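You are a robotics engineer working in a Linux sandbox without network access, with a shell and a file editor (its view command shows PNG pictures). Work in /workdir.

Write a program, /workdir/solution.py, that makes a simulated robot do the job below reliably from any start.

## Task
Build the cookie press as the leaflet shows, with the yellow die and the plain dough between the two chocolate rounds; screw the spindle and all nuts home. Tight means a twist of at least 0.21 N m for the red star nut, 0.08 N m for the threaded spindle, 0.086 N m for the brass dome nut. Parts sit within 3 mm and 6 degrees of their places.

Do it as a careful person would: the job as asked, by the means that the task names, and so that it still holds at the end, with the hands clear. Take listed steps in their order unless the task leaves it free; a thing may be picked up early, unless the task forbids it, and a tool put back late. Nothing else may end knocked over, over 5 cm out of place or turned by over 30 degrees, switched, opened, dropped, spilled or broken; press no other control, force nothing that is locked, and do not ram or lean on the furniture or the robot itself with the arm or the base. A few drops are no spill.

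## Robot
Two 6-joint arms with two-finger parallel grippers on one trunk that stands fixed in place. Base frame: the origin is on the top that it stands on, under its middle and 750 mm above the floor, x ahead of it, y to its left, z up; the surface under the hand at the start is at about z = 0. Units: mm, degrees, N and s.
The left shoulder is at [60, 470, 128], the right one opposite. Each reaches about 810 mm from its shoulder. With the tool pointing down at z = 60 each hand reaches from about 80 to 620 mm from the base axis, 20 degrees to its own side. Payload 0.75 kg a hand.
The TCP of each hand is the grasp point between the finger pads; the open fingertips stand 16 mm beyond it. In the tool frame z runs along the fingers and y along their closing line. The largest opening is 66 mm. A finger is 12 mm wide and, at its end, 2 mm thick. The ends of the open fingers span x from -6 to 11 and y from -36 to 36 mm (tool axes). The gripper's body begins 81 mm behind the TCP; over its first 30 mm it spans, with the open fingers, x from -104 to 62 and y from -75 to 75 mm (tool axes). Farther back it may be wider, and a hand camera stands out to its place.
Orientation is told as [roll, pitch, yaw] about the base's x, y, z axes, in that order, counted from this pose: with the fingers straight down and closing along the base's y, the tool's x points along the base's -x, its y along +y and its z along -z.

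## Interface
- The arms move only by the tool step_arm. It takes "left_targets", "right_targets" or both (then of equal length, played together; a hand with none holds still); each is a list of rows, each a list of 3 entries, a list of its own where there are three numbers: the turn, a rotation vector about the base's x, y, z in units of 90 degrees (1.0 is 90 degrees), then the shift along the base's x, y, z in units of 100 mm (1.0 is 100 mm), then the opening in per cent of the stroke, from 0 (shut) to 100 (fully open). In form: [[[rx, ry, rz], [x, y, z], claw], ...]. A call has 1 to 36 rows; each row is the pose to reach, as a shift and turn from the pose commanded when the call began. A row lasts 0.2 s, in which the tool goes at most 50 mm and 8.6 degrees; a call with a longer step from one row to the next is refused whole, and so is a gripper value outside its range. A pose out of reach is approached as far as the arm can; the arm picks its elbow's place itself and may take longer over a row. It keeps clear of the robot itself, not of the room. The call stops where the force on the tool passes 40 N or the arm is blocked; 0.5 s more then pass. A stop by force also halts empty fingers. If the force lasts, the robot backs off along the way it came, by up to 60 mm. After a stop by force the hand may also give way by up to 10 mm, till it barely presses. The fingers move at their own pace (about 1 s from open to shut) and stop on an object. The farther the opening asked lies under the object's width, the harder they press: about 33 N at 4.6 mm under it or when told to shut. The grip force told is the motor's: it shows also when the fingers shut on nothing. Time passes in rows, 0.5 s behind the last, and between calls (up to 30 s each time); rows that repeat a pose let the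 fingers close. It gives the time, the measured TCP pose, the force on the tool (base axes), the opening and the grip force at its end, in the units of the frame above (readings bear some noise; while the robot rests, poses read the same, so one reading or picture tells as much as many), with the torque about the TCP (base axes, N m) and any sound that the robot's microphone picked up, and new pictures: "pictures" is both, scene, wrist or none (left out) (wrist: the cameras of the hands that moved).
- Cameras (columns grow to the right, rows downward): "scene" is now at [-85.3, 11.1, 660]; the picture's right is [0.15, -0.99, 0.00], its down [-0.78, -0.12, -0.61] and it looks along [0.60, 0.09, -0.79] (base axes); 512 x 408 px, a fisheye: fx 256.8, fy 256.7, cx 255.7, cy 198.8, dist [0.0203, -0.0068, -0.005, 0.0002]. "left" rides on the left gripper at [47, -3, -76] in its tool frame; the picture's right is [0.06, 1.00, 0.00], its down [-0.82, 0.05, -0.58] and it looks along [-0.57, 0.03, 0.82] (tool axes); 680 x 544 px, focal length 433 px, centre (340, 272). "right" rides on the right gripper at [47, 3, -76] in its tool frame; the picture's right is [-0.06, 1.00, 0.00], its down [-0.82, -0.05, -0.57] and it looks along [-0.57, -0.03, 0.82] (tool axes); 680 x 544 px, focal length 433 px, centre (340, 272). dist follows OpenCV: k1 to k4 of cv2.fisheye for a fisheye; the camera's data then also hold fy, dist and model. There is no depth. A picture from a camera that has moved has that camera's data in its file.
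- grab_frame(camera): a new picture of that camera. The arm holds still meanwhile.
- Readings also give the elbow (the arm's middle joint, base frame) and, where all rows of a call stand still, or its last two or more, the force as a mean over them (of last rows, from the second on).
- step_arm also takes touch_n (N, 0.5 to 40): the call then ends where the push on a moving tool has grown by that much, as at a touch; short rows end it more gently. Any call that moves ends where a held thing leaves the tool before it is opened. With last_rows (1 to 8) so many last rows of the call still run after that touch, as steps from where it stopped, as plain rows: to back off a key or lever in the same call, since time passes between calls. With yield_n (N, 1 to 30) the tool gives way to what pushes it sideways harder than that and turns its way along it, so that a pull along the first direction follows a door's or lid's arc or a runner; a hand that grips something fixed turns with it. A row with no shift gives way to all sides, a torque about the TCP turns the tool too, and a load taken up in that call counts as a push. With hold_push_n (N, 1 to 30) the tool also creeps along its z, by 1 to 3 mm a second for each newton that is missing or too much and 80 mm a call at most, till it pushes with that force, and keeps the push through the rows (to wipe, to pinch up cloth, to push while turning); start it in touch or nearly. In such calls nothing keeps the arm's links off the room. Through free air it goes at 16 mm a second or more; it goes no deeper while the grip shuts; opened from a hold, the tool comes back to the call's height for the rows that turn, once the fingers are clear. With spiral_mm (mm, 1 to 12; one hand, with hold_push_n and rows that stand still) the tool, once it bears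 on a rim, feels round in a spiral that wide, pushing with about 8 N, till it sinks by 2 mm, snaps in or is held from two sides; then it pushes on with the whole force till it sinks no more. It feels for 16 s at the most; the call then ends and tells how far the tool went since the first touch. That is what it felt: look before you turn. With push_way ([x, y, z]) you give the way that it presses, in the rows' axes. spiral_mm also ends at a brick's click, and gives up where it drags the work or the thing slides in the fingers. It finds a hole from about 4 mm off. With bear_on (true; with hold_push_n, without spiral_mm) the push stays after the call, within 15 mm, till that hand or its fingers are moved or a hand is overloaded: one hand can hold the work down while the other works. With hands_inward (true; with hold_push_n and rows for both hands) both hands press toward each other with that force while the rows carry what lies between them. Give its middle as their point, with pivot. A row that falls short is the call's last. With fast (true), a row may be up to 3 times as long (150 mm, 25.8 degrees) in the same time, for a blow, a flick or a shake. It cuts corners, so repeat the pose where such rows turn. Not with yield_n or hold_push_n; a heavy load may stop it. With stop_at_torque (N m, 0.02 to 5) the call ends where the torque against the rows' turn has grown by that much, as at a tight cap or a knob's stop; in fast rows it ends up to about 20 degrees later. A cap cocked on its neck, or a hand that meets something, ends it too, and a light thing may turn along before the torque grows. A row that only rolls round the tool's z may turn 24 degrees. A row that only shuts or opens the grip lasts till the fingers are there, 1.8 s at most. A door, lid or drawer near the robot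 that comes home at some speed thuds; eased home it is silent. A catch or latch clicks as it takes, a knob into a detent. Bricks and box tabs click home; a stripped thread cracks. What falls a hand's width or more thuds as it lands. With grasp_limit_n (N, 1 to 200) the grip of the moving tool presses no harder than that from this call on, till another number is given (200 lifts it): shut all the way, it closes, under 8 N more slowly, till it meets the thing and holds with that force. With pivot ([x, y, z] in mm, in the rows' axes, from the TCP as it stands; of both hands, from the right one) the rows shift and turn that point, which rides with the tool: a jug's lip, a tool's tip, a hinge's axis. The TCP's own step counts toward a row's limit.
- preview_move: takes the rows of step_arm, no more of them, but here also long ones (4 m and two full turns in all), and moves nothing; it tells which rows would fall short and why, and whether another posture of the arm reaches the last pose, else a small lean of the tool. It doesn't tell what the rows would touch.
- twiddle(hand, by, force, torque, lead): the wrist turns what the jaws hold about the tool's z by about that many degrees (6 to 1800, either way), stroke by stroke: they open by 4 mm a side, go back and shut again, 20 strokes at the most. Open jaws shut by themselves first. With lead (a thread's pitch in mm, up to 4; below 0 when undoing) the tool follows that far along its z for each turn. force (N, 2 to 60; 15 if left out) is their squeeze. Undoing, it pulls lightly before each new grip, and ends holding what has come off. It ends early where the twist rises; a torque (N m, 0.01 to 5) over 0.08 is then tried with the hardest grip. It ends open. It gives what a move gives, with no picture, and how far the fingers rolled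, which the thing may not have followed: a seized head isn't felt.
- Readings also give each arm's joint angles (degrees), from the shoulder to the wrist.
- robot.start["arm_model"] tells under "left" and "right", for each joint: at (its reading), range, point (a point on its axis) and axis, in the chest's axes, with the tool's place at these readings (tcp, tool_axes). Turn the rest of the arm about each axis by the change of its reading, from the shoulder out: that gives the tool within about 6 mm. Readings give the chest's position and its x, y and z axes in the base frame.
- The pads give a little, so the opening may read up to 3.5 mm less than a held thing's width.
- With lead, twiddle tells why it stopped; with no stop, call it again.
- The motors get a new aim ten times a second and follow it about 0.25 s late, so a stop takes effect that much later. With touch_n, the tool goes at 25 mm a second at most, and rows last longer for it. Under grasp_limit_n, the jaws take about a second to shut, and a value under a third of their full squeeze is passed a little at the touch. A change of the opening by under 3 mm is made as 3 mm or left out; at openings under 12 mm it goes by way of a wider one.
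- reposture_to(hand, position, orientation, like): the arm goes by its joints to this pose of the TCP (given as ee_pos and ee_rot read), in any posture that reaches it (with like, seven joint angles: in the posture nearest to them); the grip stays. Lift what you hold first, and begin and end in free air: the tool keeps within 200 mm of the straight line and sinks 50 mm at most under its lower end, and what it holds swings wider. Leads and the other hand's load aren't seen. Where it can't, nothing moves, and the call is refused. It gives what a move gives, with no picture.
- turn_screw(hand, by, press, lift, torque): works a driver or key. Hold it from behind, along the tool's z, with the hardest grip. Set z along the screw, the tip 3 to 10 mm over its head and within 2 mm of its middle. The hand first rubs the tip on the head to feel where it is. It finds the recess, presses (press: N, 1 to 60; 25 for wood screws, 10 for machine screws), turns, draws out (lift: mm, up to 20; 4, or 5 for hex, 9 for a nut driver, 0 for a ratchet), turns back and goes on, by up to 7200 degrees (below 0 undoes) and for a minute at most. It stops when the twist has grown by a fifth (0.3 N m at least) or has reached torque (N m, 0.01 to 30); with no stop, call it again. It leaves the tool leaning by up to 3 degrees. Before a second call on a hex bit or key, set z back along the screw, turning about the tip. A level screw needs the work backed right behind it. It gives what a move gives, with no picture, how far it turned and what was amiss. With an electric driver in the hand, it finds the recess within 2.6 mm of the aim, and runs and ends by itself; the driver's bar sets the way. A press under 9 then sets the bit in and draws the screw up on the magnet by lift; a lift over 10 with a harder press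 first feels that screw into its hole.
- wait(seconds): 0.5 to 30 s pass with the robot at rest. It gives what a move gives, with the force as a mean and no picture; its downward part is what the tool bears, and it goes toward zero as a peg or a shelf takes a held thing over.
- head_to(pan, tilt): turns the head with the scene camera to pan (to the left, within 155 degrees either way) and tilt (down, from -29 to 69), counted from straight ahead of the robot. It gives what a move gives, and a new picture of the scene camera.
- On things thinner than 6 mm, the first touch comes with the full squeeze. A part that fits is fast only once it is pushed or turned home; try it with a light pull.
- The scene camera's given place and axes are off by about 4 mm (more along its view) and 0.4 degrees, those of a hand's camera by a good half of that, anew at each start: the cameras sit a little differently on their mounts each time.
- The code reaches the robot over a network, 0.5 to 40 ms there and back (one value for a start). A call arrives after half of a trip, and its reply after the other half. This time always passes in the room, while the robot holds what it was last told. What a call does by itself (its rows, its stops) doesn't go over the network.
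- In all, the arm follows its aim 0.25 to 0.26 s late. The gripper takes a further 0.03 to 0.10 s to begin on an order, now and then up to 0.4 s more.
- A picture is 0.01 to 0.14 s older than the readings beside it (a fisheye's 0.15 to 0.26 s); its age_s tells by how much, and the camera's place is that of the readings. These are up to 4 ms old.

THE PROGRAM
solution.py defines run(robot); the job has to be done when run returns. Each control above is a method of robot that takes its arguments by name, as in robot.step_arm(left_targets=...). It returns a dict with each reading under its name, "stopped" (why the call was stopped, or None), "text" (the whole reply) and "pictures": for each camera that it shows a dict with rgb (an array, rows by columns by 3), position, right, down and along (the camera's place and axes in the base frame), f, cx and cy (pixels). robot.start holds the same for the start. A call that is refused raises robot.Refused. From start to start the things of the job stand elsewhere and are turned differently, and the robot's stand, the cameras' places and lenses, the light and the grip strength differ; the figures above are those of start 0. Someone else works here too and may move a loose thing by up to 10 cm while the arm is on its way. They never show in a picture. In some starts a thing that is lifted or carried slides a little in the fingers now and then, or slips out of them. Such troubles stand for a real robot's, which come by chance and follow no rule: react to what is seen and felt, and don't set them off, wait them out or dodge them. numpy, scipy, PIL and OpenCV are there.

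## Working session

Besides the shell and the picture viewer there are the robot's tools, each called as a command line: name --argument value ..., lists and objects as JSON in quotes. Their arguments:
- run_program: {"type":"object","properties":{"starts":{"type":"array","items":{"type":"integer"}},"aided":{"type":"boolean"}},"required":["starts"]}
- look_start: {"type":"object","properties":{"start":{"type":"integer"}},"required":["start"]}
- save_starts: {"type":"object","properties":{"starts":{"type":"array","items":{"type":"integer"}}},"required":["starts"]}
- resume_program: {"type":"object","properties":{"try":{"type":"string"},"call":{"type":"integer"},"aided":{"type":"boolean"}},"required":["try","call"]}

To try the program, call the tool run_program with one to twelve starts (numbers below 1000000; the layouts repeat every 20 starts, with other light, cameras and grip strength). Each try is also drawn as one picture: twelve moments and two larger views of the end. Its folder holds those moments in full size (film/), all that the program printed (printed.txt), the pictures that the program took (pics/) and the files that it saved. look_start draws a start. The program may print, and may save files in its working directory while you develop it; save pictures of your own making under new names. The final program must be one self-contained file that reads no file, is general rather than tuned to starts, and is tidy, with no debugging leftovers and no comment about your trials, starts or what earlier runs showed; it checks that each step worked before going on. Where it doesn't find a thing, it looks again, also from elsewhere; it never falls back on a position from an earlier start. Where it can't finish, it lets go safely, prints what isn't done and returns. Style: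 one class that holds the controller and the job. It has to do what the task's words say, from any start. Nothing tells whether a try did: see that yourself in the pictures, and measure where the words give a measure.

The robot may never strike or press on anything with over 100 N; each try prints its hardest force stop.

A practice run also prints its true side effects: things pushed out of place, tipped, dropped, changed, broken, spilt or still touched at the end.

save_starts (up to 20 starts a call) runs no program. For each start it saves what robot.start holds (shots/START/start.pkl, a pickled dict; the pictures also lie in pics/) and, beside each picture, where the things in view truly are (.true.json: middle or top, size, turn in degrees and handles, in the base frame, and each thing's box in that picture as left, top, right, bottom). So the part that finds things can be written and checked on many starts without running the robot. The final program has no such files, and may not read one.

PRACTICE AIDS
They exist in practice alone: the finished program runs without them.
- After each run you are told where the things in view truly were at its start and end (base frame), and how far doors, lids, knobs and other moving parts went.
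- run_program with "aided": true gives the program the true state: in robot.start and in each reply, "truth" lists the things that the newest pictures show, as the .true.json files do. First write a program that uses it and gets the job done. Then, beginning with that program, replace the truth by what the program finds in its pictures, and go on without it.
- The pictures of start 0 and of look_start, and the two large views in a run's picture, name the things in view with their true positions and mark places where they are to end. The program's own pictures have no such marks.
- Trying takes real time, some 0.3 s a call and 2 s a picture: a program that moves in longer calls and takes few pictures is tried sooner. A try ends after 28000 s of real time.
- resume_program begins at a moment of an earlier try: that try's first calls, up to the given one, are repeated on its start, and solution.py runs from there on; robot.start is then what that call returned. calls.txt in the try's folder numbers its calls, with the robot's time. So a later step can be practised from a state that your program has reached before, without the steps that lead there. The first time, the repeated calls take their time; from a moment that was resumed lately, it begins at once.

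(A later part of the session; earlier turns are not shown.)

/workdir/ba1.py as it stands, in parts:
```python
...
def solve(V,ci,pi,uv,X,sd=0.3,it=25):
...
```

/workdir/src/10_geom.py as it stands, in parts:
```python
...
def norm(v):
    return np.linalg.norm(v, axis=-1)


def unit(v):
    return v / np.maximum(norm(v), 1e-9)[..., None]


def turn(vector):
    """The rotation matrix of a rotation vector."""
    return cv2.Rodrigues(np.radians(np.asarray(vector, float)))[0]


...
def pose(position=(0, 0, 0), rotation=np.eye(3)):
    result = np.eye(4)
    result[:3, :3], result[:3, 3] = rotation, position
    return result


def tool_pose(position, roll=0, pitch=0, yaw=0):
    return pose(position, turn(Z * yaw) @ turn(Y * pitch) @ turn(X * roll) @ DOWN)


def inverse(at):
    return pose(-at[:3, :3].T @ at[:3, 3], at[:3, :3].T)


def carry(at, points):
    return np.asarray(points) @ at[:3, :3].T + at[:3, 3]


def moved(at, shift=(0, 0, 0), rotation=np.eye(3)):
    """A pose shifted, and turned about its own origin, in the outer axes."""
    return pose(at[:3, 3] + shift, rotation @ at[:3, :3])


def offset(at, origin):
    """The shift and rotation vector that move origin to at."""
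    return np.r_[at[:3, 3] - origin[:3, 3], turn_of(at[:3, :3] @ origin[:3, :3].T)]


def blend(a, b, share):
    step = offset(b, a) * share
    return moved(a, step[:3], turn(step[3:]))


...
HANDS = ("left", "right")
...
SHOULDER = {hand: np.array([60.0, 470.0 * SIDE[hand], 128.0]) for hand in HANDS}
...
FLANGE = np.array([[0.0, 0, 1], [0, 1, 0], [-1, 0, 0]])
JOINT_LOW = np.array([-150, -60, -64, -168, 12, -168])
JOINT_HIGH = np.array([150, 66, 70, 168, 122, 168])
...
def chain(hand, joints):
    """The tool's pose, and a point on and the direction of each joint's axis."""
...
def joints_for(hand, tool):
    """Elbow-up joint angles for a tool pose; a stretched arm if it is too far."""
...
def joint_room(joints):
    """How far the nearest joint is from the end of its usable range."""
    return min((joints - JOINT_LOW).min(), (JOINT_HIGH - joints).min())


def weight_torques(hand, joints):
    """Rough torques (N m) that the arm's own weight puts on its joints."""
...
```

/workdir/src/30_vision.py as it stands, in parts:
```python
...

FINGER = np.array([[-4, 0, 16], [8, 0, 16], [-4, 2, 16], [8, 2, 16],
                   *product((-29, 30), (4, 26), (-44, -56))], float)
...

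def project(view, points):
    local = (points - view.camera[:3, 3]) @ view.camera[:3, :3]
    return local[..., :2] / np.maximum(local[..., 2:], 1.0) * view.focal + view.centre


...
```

View /workdir/v/a.png

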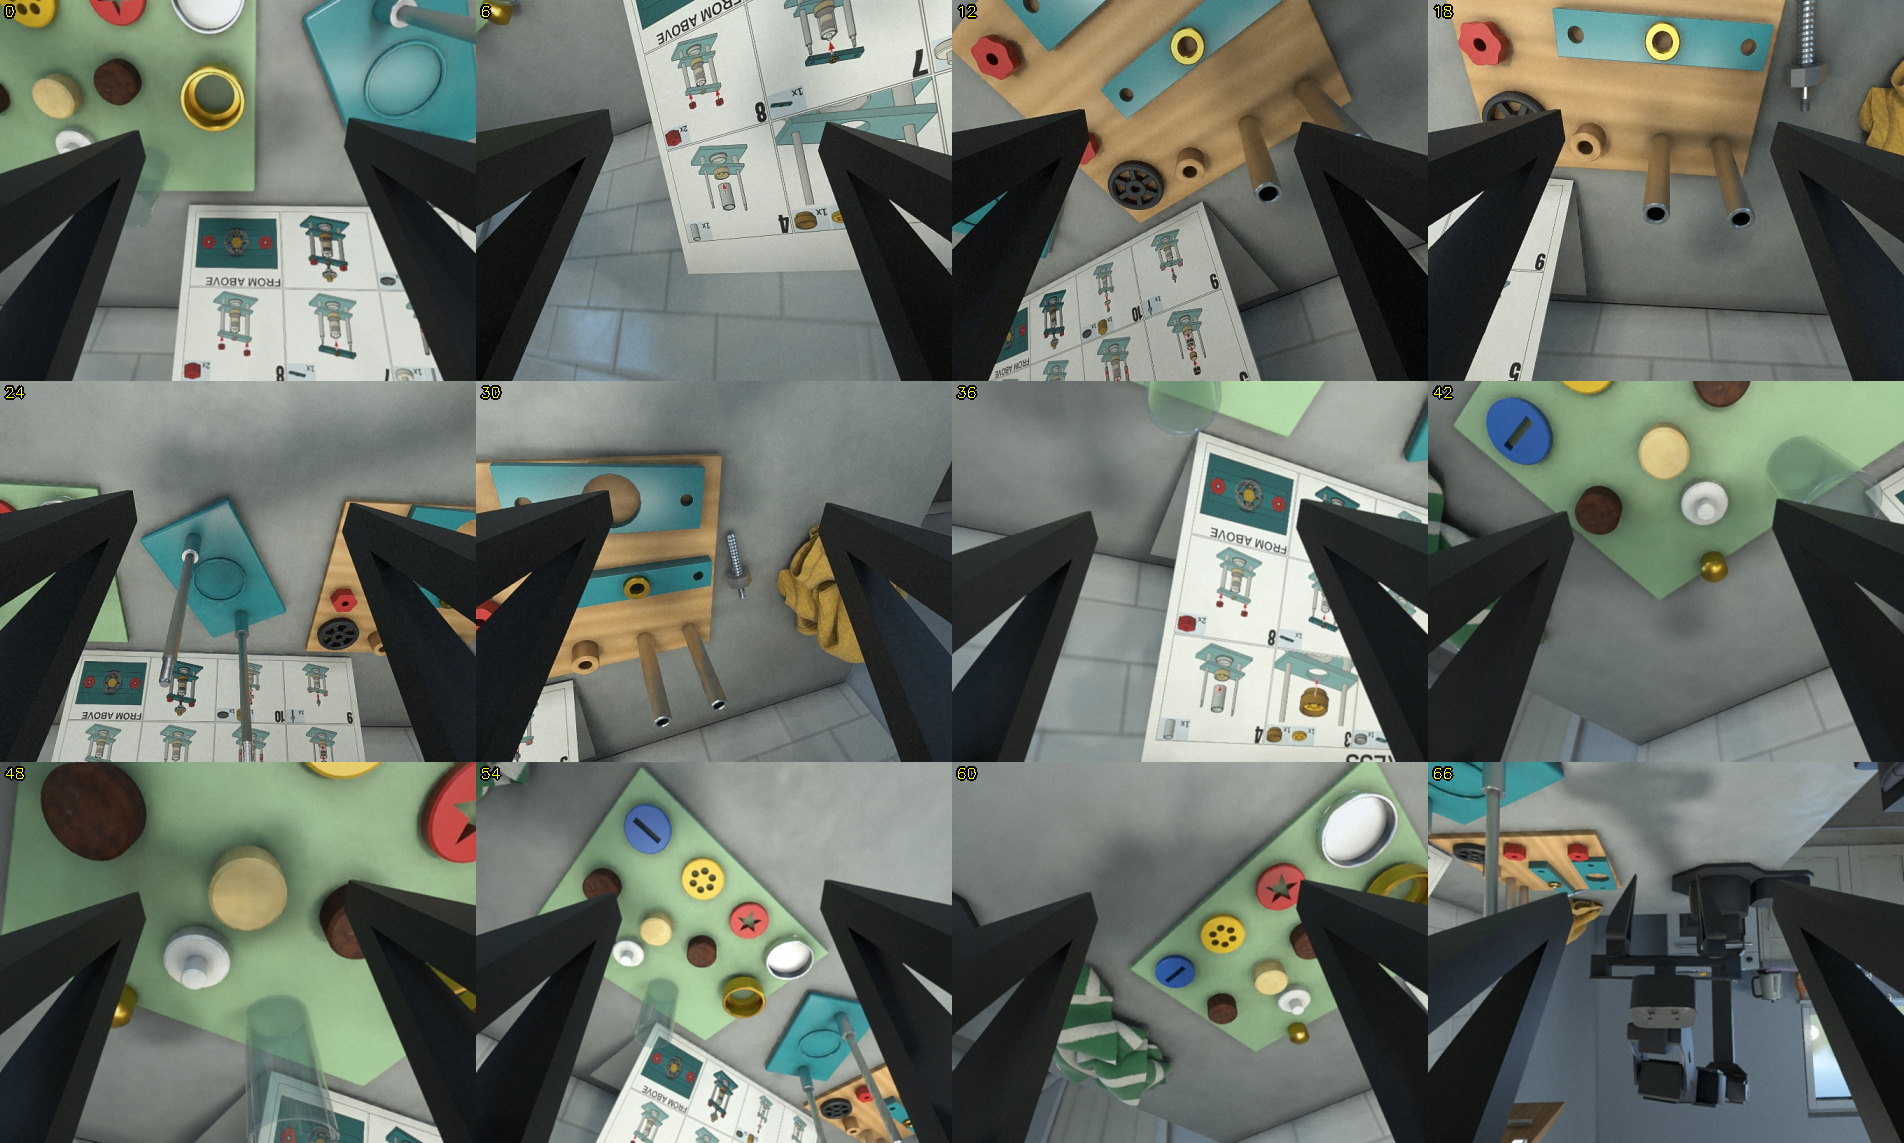

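```bash
cd /workdir && cat plot.py; ls runs/005_start1; cat > /tmp/a.py <<'E'
import pickle,sys
sys.path.insert(0,'/workdir')
exec(open('/workdir/src/10_geom.py').read())
np.set_printoptions(suppress=True,precision=2,linewidth=200)
log=pickle.load(open('/workdir/runs/005_start1/log.pkl','rb'))
for n,L in enumerate(log[3:70]):
    h,p,R=L['cmd'];c=joints_for(h,pose(p,R));m=joints_for(h,tool_pose(L[h+'_ee_pos'],*L[h+'_ee_rot']))
    print(n,p.round(1),np.array(L[h+'_ee_pos'])-p,m-c,L[h+'_ft_force'],L.get(h+'_mean force'))
print(log[20]['text'])
E
python /tmp/a.py
```

```text
import numpy as np,cv2
COL=[(200,0,0),(0,150,0),(0,0,220),(200,0,200),(0,160,200),(120,120,0),(0,0,0)]
def plot(series,title='',W=330,H=260):
    im=np.full((H,W,3),255,np.uint8)
    xs=np.concatenate([np.asarray(s[0],float) for s in series]);ys=np.concatenate([np.asarray(s[1],float) for s in series])
    x0,x1,y0,y1=xs.min(),xs.max()+1e-9,ys.min(),ys.max()+1e-9
    f=lambda x,y:np.c_[40+(np.asarray(x)-x0)/(x1-x0)*(W-50),H-20-(np.asarray(y)-y0)/(y1-y0)*(H-40)].astype(np.int32)
    for t in np.linspace(y0,y1,5):
        p=f([x0,x1],[t,t]);cv2.line(im,p[0],p[1],(225,225,225));cv2.putText(im,'%.3g'%t,(0,p[0][1]+4),0,.35,(0,0,0))
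    for t in np.linspace(x0,x1,5):
        p=f([t,t],[y0,y1]);cv2.line(im,p[0],p[1],(225,225,225));cv2.putText(im,'%.3g'%t,(p[0][0]-12,H-5),0,.35,(0,0,0))
    for k,(x,y) in enumerate(series):
        p=f(x,y);cv2.polylines(im,[p],False,COL[k%7],1,cv2.LINE_AA)
        for a in p:cv2.circle(im,a,1,COL[k%7],-1)
    cv2.putText(im,title,(45,12),0,.45,(0,0,0));return im
calls.txt
film
film.png
log.pkl
pics
printed.txt
solution.py
0 [150.  60. 240.] [ 0.9  3.6 -0.7] [ 0.34 -0.86  1.33 -0.24 -0.66 -0.08] [-1.7, 7.5, -3.8] None
1 [150.  60. 240.] [ 0.7  2.8 -0.6] [ 0.29 -0.7   1.09 -0.24 -0.58 -0.13] [-0.5, 8.2, -4.9] [-1.63, 7.75, -4.19]
2 [150.  60. 240.] [ 0.7  2.7 -0.5] [ 0.26 -0.73  1.12 -0.18 -0.65 -0.16] [-1.2, 7.8, -3.6] [-1.37, 7.87, -3.88]
3 [150.  60. 240.] [ 0.7  2.7 -0.5] [ 0.26 -0.73  1.12 -0.18 -0.65 -0.16] [-1.3, 7.1, -3.6] [-1.67, 7.32, -3.68]
4 [147.4  59.1 239.5] [ 2.76  2.42 -0.57] [ 0.45 -0.55  0.88 -0.03 -0.55  0.13] [-1.4, 8.0, -3.5] None
5 [144.9  58.2 238.9] [2.03 2.31 0.15] [ 0.31 -0.46  0.61  0.05 -0.24  0.37] [-1.4, 7.3, -4.3] None
6 [142.3  57.3 238.4] [ 2.61  2.99 -0.22] [ 0.37 -0.49  0.74  0.13 -0.21  0.21] [-0.3, 8.7, -3.9] None
7 [139.7  56.4 237.9] [ 1.99  2.76 -0.8 ] [ 0.41 -0.32  0.61 -0.14 -0.02  0.18] [-0.7, 8.1, -4.0] None
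8 [137.1  55.6 237.4] [ 2.77  2.7  -0.28] [ 0.4  -0.46  0.7   0.1  -0.23  0.07] [0.2, 6.3, -2.3] None
9 [134.5  54.8 236.9] [ 2.76  2.53 -0.56] [ 0.55 -0.31  0.56 -0.25 -0.07  0.15] [-0.7, 8.8, -3.8] None
10 [131.9  54.  236.3] [ 2.06  2.34 -0.65] [ 0.37 -0.43  0.74 -0.07 -0.31  0.35] [-0.7, 7.5, -3.3] None
11 [129.3  53.2 235.8] [3.16 1.83 0.27] [ 0.41 -0.3   0.37  0.12 -0.11  0.18] [-1.5, 8.3, -4.4] None
12 [131.9  54.  236.3] [ 0.46  1.14 -0.15] [ 0.18 -0.01  0.06 -0.19  0.25 -0.06] [-2.4, 8.3, -4.7] None
13 [134.5  54.8 236.9] [-1.94  0.03 -0.66] [-0.08  0.25 -0.21 -0.38  0.43 -0.31] [0.3, 1.5, -1.2] None
14 [137.1  55.6 237.4] [-2.63 -2.6  -1.88] [-0.17  0.51 -0.36 -0.54 -0.01 -0.28] [0.4, -7.2, 2.6] None
15 [139.7  56.4 237.9] [-2.71 -3.24 -2.7 ] [-0.31  0.73 -0.51 -0.29  0.06 -0.26] [0.2, -7.8, 2.9] None
16 [142.3  57.3 238.4] [-2.29 -3.11 -3.92] [-0.14  0.88 -0.49 -0.53  0.15 -0.08] [0.8, -8.4, 3.4] None
17 [144.9  58.2 238.9] [-2.17 -3.69 -5.25] [-0.25  0.96 -0.36 -0.31 -0.08 -0.03] [0.5, -9.5, 3.3] None
18 [147.4  59.1 239.5] [-2.64 -3.08 -5.77] [-0.18  0.99 -0.29 -0.55  0.08  0.04] [0.6, -8.9, 3.0] None
19 [150.  60. 240.] [-2.2 -3.5 -5.8] [-0.17  1.09 -0.42 -0.48  0.11 -0.22] [1.8, -9.3, 3.5] None
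20 [152.6  60.9 240.5] [-2.26 -3.93 -5.93] [-0.26  1.11 -0.42 -0.34  0.01 -0.16] [0.9, -9.3, 2.8] None
21 [155.1  61.9 241.1] [-1.51 -3.88 -5.56] [-0.07  1.26 -0.71 -0.52  0.31  0.03] [2.3, -8.9, 1.9] None
22 [157.7  62.8 241.6] [-1.75 -4.25 -5.  ] [-0.11  1.28 -0.84 -0.53  0.35  0.21] [1.4, -7.9, 1.8] None
23 [160.2  63.8 242.1] [-1.99 -4.43 -5.04] [-0.21  1.23 -0.76 -0.4   0.23 -0.06] [1.9, -9.4, 3.5] None
24 [162.7  64.8 242.7] [-2.52 -4.24 -4.68] [-0.27  1.11 -0.66 -0.41  0.17 -0.  ] [1.5, -8.6, 3.3] None
25 [165.2  65.9 243.2] [-2.24 -3.45 -4.82] [-0.27  0.88 -0.31 -0.29 -0.05  0.02] [1.7, -9.6, 3.0] None
26 [167.8  66.9 243.8] [-2.66 -3.09 -5.06] [-0.23  0.9  -0.29 -0.48  0.09 -0.23] [1.9, -10.0, 2.1] None
27 [170.3  67.9 244.3] [-2.47 -4.04 -5.11] [-0.22  1.03 -0.47 -0.5   0.05 -0.11] [1.4, -8.8, 2.0] None
28 [167.8  66.9 243.8] [ 0.04 -2.49 -5.26] [ 0.03  0.77 -0.07 -0.23 -0.2   0.14] [1.0, -3.5, 0.1] None
29 [165.2  65.9 243.2] [ 1.36 -0.15 -4.52] [ 0.28  0.44  0.25 -0.21 -0.11  0.38] [-0.1, 1.9, -2.7] None
30 [162.7  64.8 242.7] [ 3.18  0.46 -3.78] [ 0.46  0.19  0.45 -0.04 -0.37  0.45] [0.2, 1.3, -2.2] None
31 [160.2  63.8 242.1] [ 3.11  1.27 -3.04] [ 0.48 -0.01  0.59 -0.04 -0.37  0.36] [1.0, 2.9, -1.3] None
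32 [157.7  62.8 241.6] [ 2.85  2.15 -2.3 ] [ 0.44 -0.3   0.86  0.01 -0.49  0.31] [-0.9, 5.9, -3.8] None
33 [155.1  61.9 241.1] [ 2.29  2.02 -0.56] [ 0.32 -0.17  0.34  0.1   0.03  0.08] [-0.9, 8.5, -4.1] None
34 [152.6  60.9 240.5] [ 1.54  2.17 -0.23] [ 0.45 -0.45  0.67 -0.37 -0.31  0.14] [-1.1, 6.3, -3.1] None
35 [150.  60. 240.] [ 2.1  2.  -0.6] [ 0.48 -0.41  0.69 -0.3  -0.38  0.35] [-0.6, 7.5, -3.5] None
36 [147.4  59.1 239.5] [ 1.86  1.62 -0.37] [ 0.37 -0.3   0.5  -0.16 -0.25  0.13] [0.0, 7.8, -3.4] None
37 [144.9  58.2 238.9] [ 2.43  1.61 -0.35] [ 0.35 -0.31  0.5   0.05 -0.28  0.1 ] [-0.2, 6.7, -3.2] None
38 [142.3  57.3 238.4] [ 2.11  2.19 -0.22] [ 0.25 -0.41  0.62  0.19 -0.25  0.19] [-0.7, 8.4, -3.2] None
39 [139.7  56.4 237.9] [ 2.19  2.06 -0.9 ] [ 0.42 -0.27  0.56 -0.16 -0.16  0.19] [-1.3, 7.9, -4.4] None
40 [150.  60. 240.] [-3.1 -2.6 -3. ] [-0.35  0.74 -0.46 -0.29  0.26 -0.38] [0.3, -7.1, 3.3] None
41 [150.  60. 237.] [-2.7 -2.6 -3.1] [-0.3   0.76 -0.47 -0.29  0.25 -0.32] [0.7, -7.9, 2.9] None
42 [150.  60. 234.] [-2.7 -2.1 -5. ] [-0.26  0.79 -0.15 -0.33  0.12 -0.29] [1.3, -9.5, 3.1] None
43 [150.  60. 231.] [-2.3 -2.5 -4.1] [-0.25  0.85 -0.41 -0.27  0.24 -0.27] [1.3, -8.8, 3.3] None
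44 [150.  60. 228.] [-2.2 -2.7 -3.9] [-0.23  0.8  -0.38 -0.29  0.11 -0.25] [1.3, -8.2, 3.8] None
45 [150.  60. 225.] [-2.  -2.5 -4. ] [-0.21  0.87 -0.46 -0.27  0.26 -0.22] [1.6, -9.1, 2.7] None
46 [150.  60. 222.] [-1.9 -2.6 -4.5] [-0.2   0.9  -0.4  -0.27  0.18 -0.21] [0.8, -9.4, 3.0] None
47 [150.  60. 219.] [-1.5 -2.5 -4.5] [-0.14  0.9  -0.41 -0.27  0.18 -0.15] [1.6, -8.3, 2.7] None
48 [150.  60. 216.] [-1.4 -2.9 -3.7] [-0.13  0.89 -0.55 -0.29  0.19 -0.14] [1.3, -7.5, 2.6] None
49 [150.  60. 213.] [-1.6 -2.3 -4. ] [-0.15  0.87 -0.45 -0.27  0.26 -0.15] [1.8, -8.8, 2.2] None
50 [150.  60. 210.] [-1.4 -2.1 -5.1] [-0.12  0.84 -0.21 -0.27  0.04 -0.12] [0.8, -9.4, 2.5] None
51 [150.  60. 213.] [-1.8 -1.1 -7.8] [-0.13  0.88  0.26 -0.3  -0.1  -0.13] [-0.3, -1.5, -2.0] None
52 [150.  60. 216.] [-1.7 -0.2 -8.6] [-0.1   0.79  0.54 -0.28 -0.15 -0.1 ] [-1.1, 0.4, -4.3] None
53 [150.  60. 219.] [-1.7  0.  -8.4] [-0.09  0.74  0.58 -0.28 -0.14 -0.1 ] [-0.5, 0.1, -3.8] None
54 [150.  60. 222.] [-1.9  0.5 -9.9] [-0.12  0.71  0.91 -0.26 -0.3  -0.12] [0.1, 0.3, -3.3] None
55 [150.  60. 225.] [-1.9  0.2 -7.9] [-0.12  0.66  0.59 -0.28 -0.07 -0.12] [-1.1, 1.0, -4.0] None
56 [150.  60. 228.] [-1.9 -0.1 -8.1] [-0.12  0.71  0.56 -0.28 -0.09 -0.13] [-0.3, 0.7, -3.9] None
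57 [150.  60. 231.] [-1.5 -0.5 -7. ] [-0.1   0.64  0.44 -0.23 -0.13 -0.11] [-1.0, 1.5, -4.2] None
58 [150.  60. 234.] [-1.7  0.  -7.5] [-0.09  0.57  0.64 -0.3  -0.17 -0.1 ] [-0.5, 1.2, -4.5] None
59 [150.  60. 237.] [-1.7 -0.1 -6.8] [-0.12  0.53  0.56 -0.24 -0.14 -0.13] [-1.1, 2.3, -4.4] None
60 [150.  60. 240.] [-1.7 -0.4 -5.6] [-0.15  0.44  0.46 -0.19 -0.16 -0.16] [-1.6, 3.8, -3.7] None
61 [150.  60. 240.] [-1.1 -0.6 -4.3] [-0.06  0.43  0.22 -0.21 -0.05 -0.08] [-1.1, 0.3, -1.5] [-0.87, 1.66, -2.62]
62 [150.  60. 240.] [-0.9 -0.7 -3.8] [-0.03  0.36  0.22 -0.23 -0.12 -0.05] [-0.8, 0.1, -0.7] [-0.34, 0.08, -1.33]
63 [ 250. -250.  150.] [ 0.4 -0.7  5.8] [-0.68 -0.9  -0.24  0.81  0.31 -0.21] [0.5, 0.3, 2.9] None
64 [ 250. -250.  150.] [ 0.3 -0.5  5.1] [-0.64 -0.85 -0.15  0.81  0.17 -0.27] [1.1, 0.6, 2.8] [0.48, 0.25, 3.02]
65 [ 250. -250.  150.] [ 0.2 -0.6  5. ] [-0.64 -0.87 -0.11  0.81  0.15 -0.27] [0.6, 0.2, 1.7] [0.77, 0.04, 2.71]
66 [ 250. -250.  150.] [ 0.1 -0.6  4.8] [-0.64 -0.81 -0.14  0.83  0.21 -0.27] [0.4, -0.1, 1.8] [0.39, 0.11, 2.75]
time_s: 17.0
left_ee_pos: [142.7, 54.5, 233.7]
left_ee_rot: [0.0, 1.3, -40.3]
left_ft_force: [0.5, -9.5, 3.3]
left_ft_torque: [0.08, 0.09, 0.06]
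left_gripper_width: 66.0
left_finger_force: 0.0
left_joint angles: [78.3, 13.7, 0.0, 71.0, 0.9, 96.4, 38.1]
left_elbow: [86.0, 343.8, 405.1]
right_ee_pos: [249.5, -297.4, 251.9]
right_ee_rot: [0.3, 0.1, 0.1]
right_ft_force: [2.1, 2.2, 1.6]
right_ft_torque: [-0.07, 0.03, -0.03]
right_gripper_width: 66.0
right_finger_force: 0.0
right_joint angles: [42.1, -19.4, 0.0, 105.4, 0.3, 93.8, 42.0]
right_elbow: [28.0, -499.2, 430.9]
left joints allow a turn about the tool's z of: [210.0, -130.0]
chest position: [-0.1, 0.0, 128.0]
chest axes: [[1.0, 0.0, 0.0], [0.0, 1.0, 0.0], [0.0, 0.0, 1.0]]
head pan, tilt: [-2.0, 62.1]
```

```bash
cd /workdir && python - <<'E'
import re
s=open('src/10_geom.py').read()
s=s.replace("JOINT_LOW = np.array([-150, -60, -64, -168, 12, -168])","JOINT_LOW = np.array([-150, -60, -56, -168, 14, -168])")
s+='''def joint_errors(arm, joints):
    """What the joints truly stand beyond their readings: offsets and sag."""
    return arm.errors[:6] + arm.errors[6:12] * weight_torques(arm.hand, joints)


def true_tool(arm, joints):
    return chain(arm.hand, joints + joint_errors(arm, joints))[0]


def readings_for(arm, tool):
    """The joint readings at which the tool truly has this pose."""
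    joints = joints_for(arm.hand, tool)
    return joints - joint_errors(arm, joints - joint_errors(arm, joints))


def mount_error(arm):
    return pose(arm.errors[12:15], turn(arm.errors[15:]))


'''
open('src/10_geom.py','w').write(s)
E
cat > src/15_body.py <<'E'
# --------------------------------------------------------------- clearance
# The hand and its load are convex bodies in the tool frame; all else is points.

FINGER = np.array([*product((-4, 8), (0, 2), [16]), *product((-29, 30), (4, 26), (-45, -56))], float)
FACES = unit(np.array([*(d for d in product((-1, 0, 1), repeat=3) if any(d)),
                       (61, 0, 22), (-61, 0, 25), (0, 61, 24), (0, -61, 24)], float))
HAND_BOXES = (((-20, 20), (-62, 62), (-77, -55)), ((-19, 19), (-75, 75), (-100, -77)),
              ((-110, -38), (-22, 22), (-137, -98)), ((-40, 14), (-25, 25), (-135, -88)),
              ((14, 62), (-13, 13), (-104, -74)), ((-38, 38), (-20, 20), (-235, -135)),
              ((-24, 24), (-38, 38), (-235, -135)))
FOREARM_RADIUS = 38


def finger_corners(opening, sign):
    return (FINGER + Y * opening / 2) * [1, sign, 1]


def hand_body(opening, load=None):
    """The hand at this opening, with the points of what it holds."""
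    bodies = [finger_corners(opening, 1), finger_corners(opening, -1)]
    bodies += [np.array(list(product(*box)), float) for box in HAND_BOXES] + ([] if load is None else [load])
    return Record(limits=np.array([(body @ FACES.T).max(0) for body in bodies], np.float32),
                  corners=np.vstack(bodies))


def hand_gap(body, tool, points, enough=25.0):
    """The least distance of the points from the hand, counted up to `enough`."""
    local = carry(inverse(tool), points)
    local = local[((local > body.corners.min(0) - enough) & (local < body.corners.max(0) + enough)).all(1)]
    heights = (FACES @ local.T).astype(np.float32)
    return (heights - body.limits[:, :, None]).max(1).min(initial=enough)


def arm_gap(hand, body, joints, points, enough=25.0):
    """The least distance of hand and forearm from the points and the table."""
    tool, knots, _ = chain(hand, joints)
    run, local = knots[4] - knots[2], points[points[:, 2] > knots[4, 2] - FOREARM_RADIUS - enough] - knots[2]
    forearm = norm(local - np.outer(np.clip(local @ run / (run @ run), 0, 1), run)).min(initial=1e3)
    return min(hand_gap(body, tool, points, enough), forearm - FOREARM_RADIUS, carry(tool, body.corners)[:, 2].min())


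def grid(xs, ys, zs):
    return np.array(list(product(xs, ys, zs)), float)


def robot_points():
    """The mast and the arms' pedestals."""
    mast = grid((-40, 0, 45), (-42, -21, 0, 21, 42), range(0, 61, 15))
    pole = grid((-10, 22), (-20, 0, 20), range(60, 520, 18))
    ring = grid(range(-105, 106, 21), range(-105, 106, 21), (10, 45, 80))
    ring = ring[np.abs(norm(ring[:, :2]) - 95) < 14]
    return np.vstack([mast, pole] + [ring + SHOULDER[hand] * [1, 1, 0] for hand in HANDS])


E
python - <<'E'
s=open('/workdir/src/30_vision.py').read()
a=s.index('FINGER =');b=s.index('def project')
s=s[:a]+'\n'+s[b:]
open('/workdir/src/30_vision.py','w').write(s)
E
cat > /tmp/a.py <<'E'
for f in('10_geom','15_body','20_parts','30_vision'): exec(open(f'/workdir/src/{f}.py').read())
np.set_printoptions(suppress=True,precision=1,linewidth=200)
import pickle
P=[(360,160,260,0,-10,-40),(430,130,310,-30,-10,-30),(400,130,370,-20,-10,40),(400,300,380,-30,20,30),(240,410,380,-30,-10,40),(300,340,340,-20,-50,10),(190,190,320,30,-50,-30),(150,180,270,-40,-10,-10),(150,260,280,-40,0,60),(280,420,180,-40,-10,30),
(290,520,220,0,15,0),(410,500,220,0,15,0),(400,320,240,0,15,0),(260,330,240,0,15,0),(240,140,250,-10,15,0),(350,140,250,-15,15,0)]
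prev=None
for p in P:
    T=tool_pose(p[:3],*p[3:]);q=joints_for('left',T)
    ym=min(carry(chain('left',prev+(q-prev)*s)[0],hand_body(66).corners)[:,1].min() for s in np.linspace(0,1,9)) if prev is not None else 0
    zm=min(carry(chain('left',prev+(q-prev)*s)[0],hand_body(66).corners)[:,2].min() for s in np.linspace(0,1,9)) if prev is not None else 0
    print(p,q,joint_room(q).round(),round(ym),round(zm));prev=q
for n in range(20):
    s=pickle.load(open(f'/workdir/shots/{n}/start.pkl','rb'));print(n,s['left_ee_pos'],s['right_ee_pos'],s['left_ee_rot'],s['right_ee_rot'],s['head pan, tilt'],s['pictures']['left']['f'],s['pictures']['left']['cx'])
print({k:v for k,v in s['pictures']['left'].items() if k!='rgb'})
E
python /tmp/a.py; ls runs/004_start0/pics | head; head -5 runs/004_start0/calls.txt
```

```text
(360, 160, 260, 0, -10, -40) [-46.5   7.8 -15.3   1.1  87.6  -6.4] 34.0 0 0
(430, 130, 310, -30, -10, -30) [-31.2  24.7 -45.1 -30.1  98.4  -6.2] 11.0 84 243
(400, 130, 370, -20, -10, 40) [-48.7  20.7 -54.6   9.2 103.2 -83.2] 1.0 70 278
(400, 300, 380, -30, 20, 30) [ -9.    1.8 -24.7 -36.3 103.8 -56.2] 18.0 73 338
(240, 410, 380, -30, -10, 40) [ -1.7 -42.7  10.2 -15.9  94.8 -44.3] 17.0 264 348
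(300, 340, 340, -20, -50, 10) [-45.4 -44.3  29.6  27.6  59.1 -50.3] 16.0 281 314
(190, 190, 320, 30, -50, -30) [-96.6 -10.8  11.3  55.3 101.  -75.3] 21.0 103 292
(150, 180, 270, -40, -10, -10) [-61.6 -34.1  32.  -20.9  56.1 -41.8] 26.0 103 218
(150, 260, 280, -40, 0, 60) [ -98.3  -40.6   33.3   37.1   82.1 -158.4] 10.0 143 219
(280, 420, 180, -40, -10, 30) [ 19.8 -41.1  53.1 -41.6  66.6   6.7] 17.0 225 143
(290, 520, 220, 0, 15, 0) [ 10.1 -13.7  17.7   2.6 100.8  10.2] 21.0 383 144
(410, 500, 220, 0, 15, 0) [  4.3   8.4  -7.8   1.1 104.4   4.4] 18.0 425 204
(400, 320, 240, 0, 15, 0) [-21.   11.9 -16.5  -5.6 108.5 -22.1] 13.0 245 204
(260, 330, 240, 0, 15, 0) [-29.1 -13.5  13.6  -7.4 102.9 -29.9] 19.0 243 224
(240, 140, 250, -10, 15, 0) [-52.    3.   -6.  -18.   94.  -54.4] 28.0 80 224
(350, 140, 250, -15, 15, 0) [-39.3  16.4 -23.5 -21.3  98.3 -44.2] 24.0 78 225
0 [392.4, 359.3, 267.7] [349.5, -41.4, 220.6] [0.4, 1.2, -0.1] [-1.1, 0.8, 0.5] [8.5, 52.3] 433.4 340.0
1 [307.5, 175.3, 247.6] [313.9, -160.2, 246.0] [0.9, 0.8, -0.1] [-1.0, 0.8, 0.3] [-2.0, 62.1] 433.4 340.0
2 [318.1, 153.4, 223.0] [331.1, -119.3, 222.3] [0.9, 0.8, -0.3] [-1.0, 0.7, 0.4] [-6.7, 68.8] 433.4 340.0
3 [305.6, 178.9, 248.1] [341.9, -79.6, 222.0] [0.8, 0.7, -0.2] [-1.0, 0.8, 0.4] [6.7, 50.7] 433.4 340.0
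4 [328.9, 323.1, 268.4] [286.2, -24.6, 221.0] [0.5, 1.0, -0.1] [-1.1, 0.7, 0.6] [29.9, 51.2] 433.4 340.0
5 [280.3, 217.0, 303.2] [286.9, -18.2, 221.0] [0.9, 0.8, -0.1] [-1.2, 0.6, 0.5] [39.8, 61.2] 433.4 340.0
6 [324.5, 138.4, 222.2] [313.5, -163.1, 244.7] [1.0, 0.9, -0.2] [-1.0, 0.7, 0.3] [18.5, 67.3] 433.4 340.0
7 [363.1, 314.8, 290.9] [339.3, -92.2, 221.8] [0.6, 0.9, 0.0] [-1.0, 0.8, 0.5] [18.5, 56.0] 433.4 340.0
8 [342.6, 84.5, 221.6] [289.5, -203.9, 300.4] [1.0, 0.8, -0.3] [-0.7, 0.8, 0.4] [15.2, 44.1] 433.4 340.0
9 [315.4, 158.8, 222.6] [333.0, -112.5, 222.4] [0.9, 0.8, -0.3] [-0.9, 0.7, 0.5] [20.6, 68.8] 433.4 340.0
10 [290.5, 202.9, 282.2] [348.1, -46.2, 220.8] [0.9, 0.7, -0.2] [-1.1, 0.8, 0.5] [-4.9, 60.9] 433.4 340.0
11 [335.1, 111.3, 242.7] [325.5, -135.6, 243.3] [0.9, 0.8, -0.3] [-0.9, 0.8, 0.4] [6.4, 37.8] 433.4 340.0
12 [380.1, 309.5, 248.6] [335.7, -103.5, 221.4] [0.5, 1.1, -0.1] [-1.0, 0.8, 0.5] [-7.8, 59.7] 433.4 340.0
13 [314.3, 276.4, 275.7] [349.7, -38.3, 220.0] [0.7, 0.9, -0.2] [-1.1, 0.8, 0.4] [16.4, 66.6] 433.4 340.0
14 [270.5, 101.6, 279.7] [327.5, -128.6, 221.9] [1.0, 0.6, -0.2] [-1.1, 0.8, 0.4] [13.0, 46.5] 433.4 340.0
15 [366.8, 347.0, 224.3] [345.3, -65.2, 221.1] [0.4, 1.0, -0.1] [-1.1, 0.8, 0.5] [8.7, 62.9] 433.4 340.0
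16 [383.1, 312.8, 261.2] [350.1, -31.8, 220.6] [0.6, 1.0, -0.1] [-1.0, 0.8, 0.5] [-10.0, 68.8] 433.4 340.0
17 [355.3, 220.6, 223.1] [327.5, -128.1, 222.3] [0.8, 0.9, -0.2] [-1.0, 0.8, 0.4] [-6.8, 46.7] 433.4 340.0
18 [313.6, 162.8, 222.9] [335.4, -105.0, 221.8] [0.9, 0.8, -0.2] [-1.0, 0.8, 0.5] [23.0, 51.3] 433.4 340.0
19 [369.7, 193.8, 221.5] [323.9, -138.2, 221.3] [0.9, 1.0, -0.3] [-1.0, 0.9, 0.3] [19.9, 44.4] 433.4 340.0
{'position': array([324.1, 190.7, 298.2]), 'right': array([-0.1,  1. ,  0. ]), 'down': array([0.8, 0. , 0.6]), 'along': array([ 0.6,  0. , -0.8]), 'f': 433.4, 'cx': 340.0, 'cy': 272.0, 'age_s': 0.05}
000_left.json
000_left.png
000_right.json
000_right.png
000_scene.json
000_scene.png
001_right.json
001_right.png
002_left.json
002_left.png
1 2.2 s step_arm
2 3.7 s step_arm
3 5.7 s step_arm
4 7.2 s step_arm
5 8.6 s step_arm
```

```bash
cd /workdir && cat > src/50_arms.py <<'E'
# -------------------------------------------------------------- controller

# Tool poses of the left arm (place; roll, pitch, yaw), mirrored for the right one.
CALIBRATION_POSES = (
    ((360, 160, 270), 0, -10, -40), ((420, 140, 310), -30, -10, -30), ((390, 140, 360), -20, -10, 40),
    ((400, 300, 380), -30, 20, 30), ((240, 410, 380), -30, -10, 40), ((300, 340, 340), -20, -50, 10),
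    ((190, 190, 320), 30, -50, -30), ((150, 180, 285), -40, -10, -10), ((150, 260, 290), -40, 0, 60),
    ((280, 420, 200), -40, -10, 30))
SURVEY_POSES = (
    ((290, 520, 220), 0, 15, 0), ((410, 500, 220), 0, 15, 0), ((400, 320, 250), 0, 15, 0),
    ((260, 330, 250), 0, 15, 0), ((240, 140, 260), -10, 15, 0), ((350, 140, 260), -15, 15, 0))
PARKING_POSE = ((250, 400, 270), 0, 0, 0)
OPEN = 66.0


class Setback(Exception):
    """A step did not work this time."""


def sided(arm, place, roll, pitch, yaw):
    side = SIDE[arm.hand]
    return tool_pose(np.multiply(place, [1, side, 1]), roll * side, pitch, yaw * side)


def paced(hand, path, speed):
    """Rows along a dense joint path that speed up and slow down gently; speed is in mm a row."""
    tools = [chain(hand, joints)[0] for joints in path]
    steps = np.array([offset(b, a) for a, b in zip(tools, tools[1:])])
    costs = np.max([norm(steps[:, :3]), norm(steps[:, 3:]) * 5.8, np.abs(np.diff(path, axis=0)).max(1) * 3.5], 0)
    costs = np.r_[0, np.cumsum(costs + 1e-9)]
    for count in range(1, 1000):
        ramp = np.arange(1, count + 1)
        profile = np.minimum(np.minimum(ramp, ramp[::-1]) * 14.0 - 6.0, speed)
        if profile.sum() >= costs[-1]:
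            break
    marks = np.cumsum(profile) / profile.sum() * costs[-1]
    return list(np.transpose([np.interp(marks, costs, column) for column in np.transpose(path)]))


class CookiePress:
    """The controller and the job."""

    def __init__(self, robot):
        self.robot = robot
        self.dice = np.random.default_rng(0)
        self.arms = [Record(hand=hand, errors=np.zeros(18), lead=np.zeros(6), play=FRICTION_PLAY.copy(),
                            opening=OPEN, load=None) for hand in HANDS]
        self.left, self.right = self.arms
        self.note(robot.start)

    # ---- moving

    def note(self, reply):
        """Takes the arms' state from a reply."""
        for arm in self.arms:
            arm.reading = tool_pose(reply[arm.hand + "_ee_pos"], *reply[arm.hand + "_ee_rot"])
            arm.joints = joints_for(arm.hand, arm.reading)
            arm.tool = true_tool(arm, arm.joints)
            arm.width = reply[arm.hand + "_gripper_width"]
        self.reply = reply

    def play(self, *moves, **options):
        """Plays joint rows, given as (arm, rows), leading each joint by its friction."""
        for first in range(0, max(len(rows) for _, rows in moves), 36):
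            count = min(36, max(len(rows) for _, rows in moves) - first)
            targets, aims = {}, []
            for arm, rows in moves:
                origin = chain(arm.hand, arm.joints + arm.lead)[0]
                before, lead, targets[arm.hand + "_targets"] = arm.joints, arm.lead, []
                for index in range(first, first + count):
                    joints = rows[min(index, len(rows) - 1)]
                    lead = np.clip(lead + 12 * (joints - before), -arm.play, arm.play)
                    step = offset(chain(arm.hand, joints + lead)[0], origin)
                    targets[arm.hand + "_targets"].append(
                        [(step[3:] / 90).tolist(), (step[:3] / 100).tolist(), 100 * arm.opening / OPEN])
                    before = joints
                aims.append(before + lead)
            self.note(self.robot.step_arm(**targets, **options))
            for (arm, _), aim in zip(moves, aims):
                arm.lead = np.clip(aim - arm.joints, -arm.play, arm.play) * (self.reply["stopped"] is None)
            if self.reply["stopped"]:
                raise Setback(self.reply["stopped"])

    def sweep(self, arm, stations, speed=42.0):
        """Rows that take the arm's joints through these stations."""
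        stations = [arm.joints] + list(stations)
        return [row for a, b in zip(stations, stations[1:]) for row in paced(arm.hand, np.linspace(a, b, 25), speed)]

    def glide(self, arm, tool, speed=20.0, **options):
        """Moves the tool along a straight line."""
        path = [arm.joints] + [readings_for(arm, blend(arm.tool, tool, s)) for s in np.linspace(0.1, 1, 10)]
        if min(joint_room(joints) for joints in path[1:]) < -8:
            raise Setback("out of reach")
        self.play((arm, paced(arm.hand, path, speed)), **options)

    def nudge(self, arm, tool, tip):
        """One small step that brings a point of the tool, above all, onto its aim.

        The big joints stick and jump, so the wrist stands in for small moves of theirs.
        """
        at, points, axes = chain(arm.hand, arm.joints + joint_errors(arm, arm.joints))
        weights = np.array([1, 1, 0.3, 0.9, 0.9, 1.5])
        miss = offset(tool @ pose(tip), at @ pose(tip)) * weights
        rates = np.c_[np.radians(np.cross(axes, carry(at, tip) - points)), axes].T * weights[:, None]
        free = np.ones(6, bool)
        for _ in range(3):
            step = np.zeros(6)
            used = rates[:, free]
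            step[free] = np.linalg.solve(used.T @ used + 0.01 * np.eye(free.sum()), used.T @ miss)
            free[:3] &= (np.abs(step) > np.where(step * arm.lead > 0, 0.08, 0.25))[:3]
        self.play((arm, [arm.joints + step]))

    def settle(self, arm, tool, tip=(0, 0, 0), within=0.4, tries=8):
        """Corrects the tool until a point of it is this near to its aim sideways."""
        for _ in range(tries):
            miss = offset(tool @ pose(tip), arm.tool @ pose(tip))
            if norm(miss[:2]) < within and abs(miss[2]) < 1 + 2 * within and norm(miss[3:]) < 0.4 + within:
                return
            self.nudge(arm, tool, tip)

    def move_both(self, station):
        self.play(*[(arm, self.sweep(arm, [joints_for(arm.hand, sided(arm, *station))])) for arm in self.arms])

E
cat > dev_log.py <<'E'


# ---- development only
import pickle, time, traceback, builtins
class Logged:
    def __init__(s, robot):
        s.robot=robot; s.start=robot.start; s.Refused=robot.Refused; s.log=[('start',{},s.slim(robot.start))]; s.f=open('log.txt','w')
    def slim(s,r):
        r=dict(r)
        if r.get('pictures'):
            r['pictures']={k:dict(v,rgb=cv2.imencode('.png',v['rgb'])[1].tobytes()) for k,v in r['pictures'].items()}
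        return r
    def __getattr__(s,n):
        def f(**k):
            try: r=getattr(s.robot,n)(**k)
            except s.Refused as e:
                s.log.append((n,k,'Refused: '+str(e))); raise
            s.log.append((n,k,s.slim(r))); s.t=r.get('time_s',s.t)
            return r
        return f
    t=0
def dbg(*a):
    builtins.print('[%d %.0fs]'%(len(ROBOT.log)-1,ROBOT.t),*a,file=ROBOT.f,flush=True)
def run(robot):
    global ROBOT
    np.set_printoptions(suppress=True,precision=2,linewidth=200)
    ROBOT=Logged(robot)
    try: main(ROBOT)
    except Exception: dbg(traceback.format_exc()); builtins.print(traceback.format_exc()[-600:])
    finally: pickle.dump(ROBOT.log,open('log.pkl','wb'))
E
cat > build.py <<'E'
import sys,glob
s=''.join(open(f).read() for f in sorted(glob.glob('/workdir/src/*.py')))
if len(sys.argv)>1: s+=open('/workdir/dev_log.py').read()+''.join(open(f).read() for f in sys.argv[1:])
else: s=''.join(l for l in s.splitlines(True) if not l.strip().startswith('dbg('))
open('/workdir/solution.py','w').write(s)
compile(s,'solution.py','exec')
E
cat > exp/collect.py <<'E'
def main(robot):
    s=CookiePress(robot)
    s.play(*[(a,s.sweep(a,[a.joints+[0,-7,0,0,7,0]])) for a in s.arms])
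    for st in CALIBRATION_POSES+SURVEY_POSES:
        s.move_both(st)
        s.play(*[(a,[a.joints]) for a in s.arms],pictures='wrist')
    s.move_both(PARKING_POSE)
    robot.head_to(pan=0,tilt=58)
    a=s.arms[int(robot.start['head pan, tilt'][0]*10)%2]
    T=sided(a,(170,90,200),0,-10,-45)
    s.play((a,s.sweep(a,[readings_for(a,sided(a,(140,300,250),0,-10,-45)),readings_for(a,moved(T,[-30,0,0]))])))
    for d in([-30,0,-10],[-25,5,-20],[-32,0,-10]):
        G=moved(T,d);s.glide(a,G)
        for k in range(5):
            dbg('settle',k,offset(G,a.tool),a.lead);s.nudge(a,G,(0,0,0))
        dbg('settle',5,offset(G,a.tool),a.lead)
    for k in range(8):
        G=moved(G,[0,0,-2]);s.nudge(a,G,(0,0,0));dbg('down',offset(G,a.tool),a.lead)
E
python build.py exp/collect.py && cat > fake.py <<'E'
import sys,pickle,os,numpy as np
sys.path.insert(0,'/workdir')
import solution as S
from scipy.spatial.transform import Rotation as Rot
class Fake:
    class Refused(Exception):pass
    def __init__(s,n):
        s.start=pickle.load(open(f'/workdir/shots/{n}/start.pkl','rb'));s.L=dict(s.start)
    def step_arm(s,**k):
        L=dict(s.L)
        for h in('left','right'):
            if h+'_targets' in k:
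                assert len(k[h+'_targets'])<=36
                T0=T1=S.tool_pose(L[h+'_ee_pos'],*L[h+'_ee_rot'])
                for r in k[h+'_targets']:
                    T=S.moved(T0,100*np.array(r[1]),S.turn(90*np.array(r[0])));d=S.offset(T,T1);T1=T
                    assert S.norm(d[:3])<50 and S.norm(d[3:])<8.6,d
                L[h+'_ee_pos']=T[:3,3].round(1).tolist();L[h+'_ee_rot']=Rot.from_matrix(T[:3,:3]@S.DOWN).as_euler('xyz',degrees=True).round(1).tolist()
                n=len(k[h+'_targets'])
        L['time_s']+=.5+.2*n
        s.L=L;return L
    def __getattr__(s,n): return lambda **k:s.L
os.chdir('/tmp');S.run(Fake(int(sys.argv[1])))
E
python fake.py 0; tail -30 /tmp/log.txt; df -h /workdir /tmp
```

```text
[37 60s] settle 0 [-0.7   1.8  -0.6  -0.14  0.    0.28] [-0.08 -0.06  0.08  0.08  0.   -0.03]
[38 61s] settle 1 [-0.4  -2.4   0.5   0.07 -0.21 -0.12] [-0.1  -0.08  0.11  0.08 -0.03 -0.03]
[39 61s] settle 2 [-0.2   1.6  -0.6  -0.07 -0.07  0.08] [-0.11 -0.11  0.14  0.08 -0.07 -0.01]
[40 62s] settle 3 [-0.5  -2.9   0.5   0.   -0.14 -0.12] [-0.13 -0.12  0.15  0.08 -0.08 -0.03]
[41 63s] settle 4 [ 0.2   1.5  -0.5  -0.07 -0.21  0.17] [-0.11 -0.14  0.17  0.04 -0.1  -0.03]
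[42 63s] settle 5 [-0.7  -3.1   0.5   0.   -0.14 -0.12] [-0.1  -0.16  0.2   0.04 -0.1  -0.  ]
[43 64s] settle 0 [-1.1   0.8   5.6   0.84 -0.01  0.  ] [-0.1  -0.14  0.16  0.05 -0.04 -0.03]
[44 65s] settle 1 [-0.2  -1.7  -5.5  -0.77 -0.06 -0.11] [-0.12 -0.14  0.16  0.07 -0.06 -0.03]
[45 66s] settle 2 [-0.4   0.7   5.6   0.84 -0.15  0.08] [-0.14 -0.16  0.18  0.08 -0.08 -0.03]
[46 66s] settle 3 [-0.4  -2.1  -5.6  -0.84  0.01 -0.11] [-0.13 -0.17  0.2   0.06 -0.1   0.  ]
[47 67s] settle 4 [ 0.1   0.6   5.6   0.84 -0.29  0.07] [-0.15 -0.17  0.21  0.08 -0.1   0.03]
[48 68s] settle 5 [-0.5   0.4  -1.6  -0.42  0.14 -0.14] [-0.16 -0.19  0.23  0.08 -0.1  -0.04]
[49 69s] settle 0 [ 1.7  -2.2  -5.5  -0.7   0.29 -0.25] [-0.18 -0.2   0.22  0.08 -0.1  -0.03]
[50 69s] settle 1 [-0.1   1.1   1.1  -0.14  0.   -0.02] [-0.17 -0.19  0.22  0.05 -0.08 -0.06]
[51 70s] settle 2 [-0.4  -2.7  -4.   -1.05  0.08 -0.13] [-0.17 -0.19  0.23  0.08 -0.09 -0.01]
[52 71s] settle 3 [-0.1  1.7  1.2  0.  -0.   0.1] [-0.17 -0.18  0.2   0.08 -0.05 -0.  ]
[53 71s] settle 4 [-0.5  -2.8   0.6   0.07 -0.07 -0.1 ] [-0.17 -0.15  0.17  0.08 -0.   -0.01]
[54 72s] settle 5 [ 0.2   1.2  -0.5  -0.14 -0.14  0.07] [-0.14 -0.13  0.16  0.02  0.    0.07]
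[55 73s] down [-0.5  -0.9   3.8   0.49 -0.07 -0.25] [-0.15 -0.11  0.13  0.03  0.05  0.09]
[56 74s] down [ 0.3   1.2  -0.5  -0.14 -0.14  0.07] [-0.16 -0.13  0.15  0.06  0.    0.03]
[57 74s] down [-0.6  -0.8   3.8   0.56 -0.   -0.13] [-0.18 -0.15  0.18  0.08 -0.04 -0.05]
[58 75s] down [ 0.2   1.3  -0.5  -0.07 -0.07  0.18] [-0.19 -0.16  0.19  0.08 -0.08 -0.09]
[59 76s] down [-0.6  -0.5   4.    0.7  -0.   -0.02] [-0.19 -0.19  0.22  0.07 -0.1  -0.12]
[60 76s] down [ 0.2   1.2  -0.5  -0.07 -0.07  0.28] [-0.2  -0.18  0.22  0.08 -0.09 -0.12]
[61 77s] down [-0.5   0.6   5.5   0.84 -0.01  0.  ] [-0.19 -0.16  0.19  0.08 -0.06 -0.12]
[62 78s] down [ 0.    0.1  -2.   -0.28  0.   -0.04] [-0.19 -0.16  0.19  0.08 -0.05 -0.09]
Filesystem      Size  Used Avail Use% Mounted on
/dev/vda        252G  1.8G   80G   3% /
/dev/vda        252G  1.8G   80G   3% /
```

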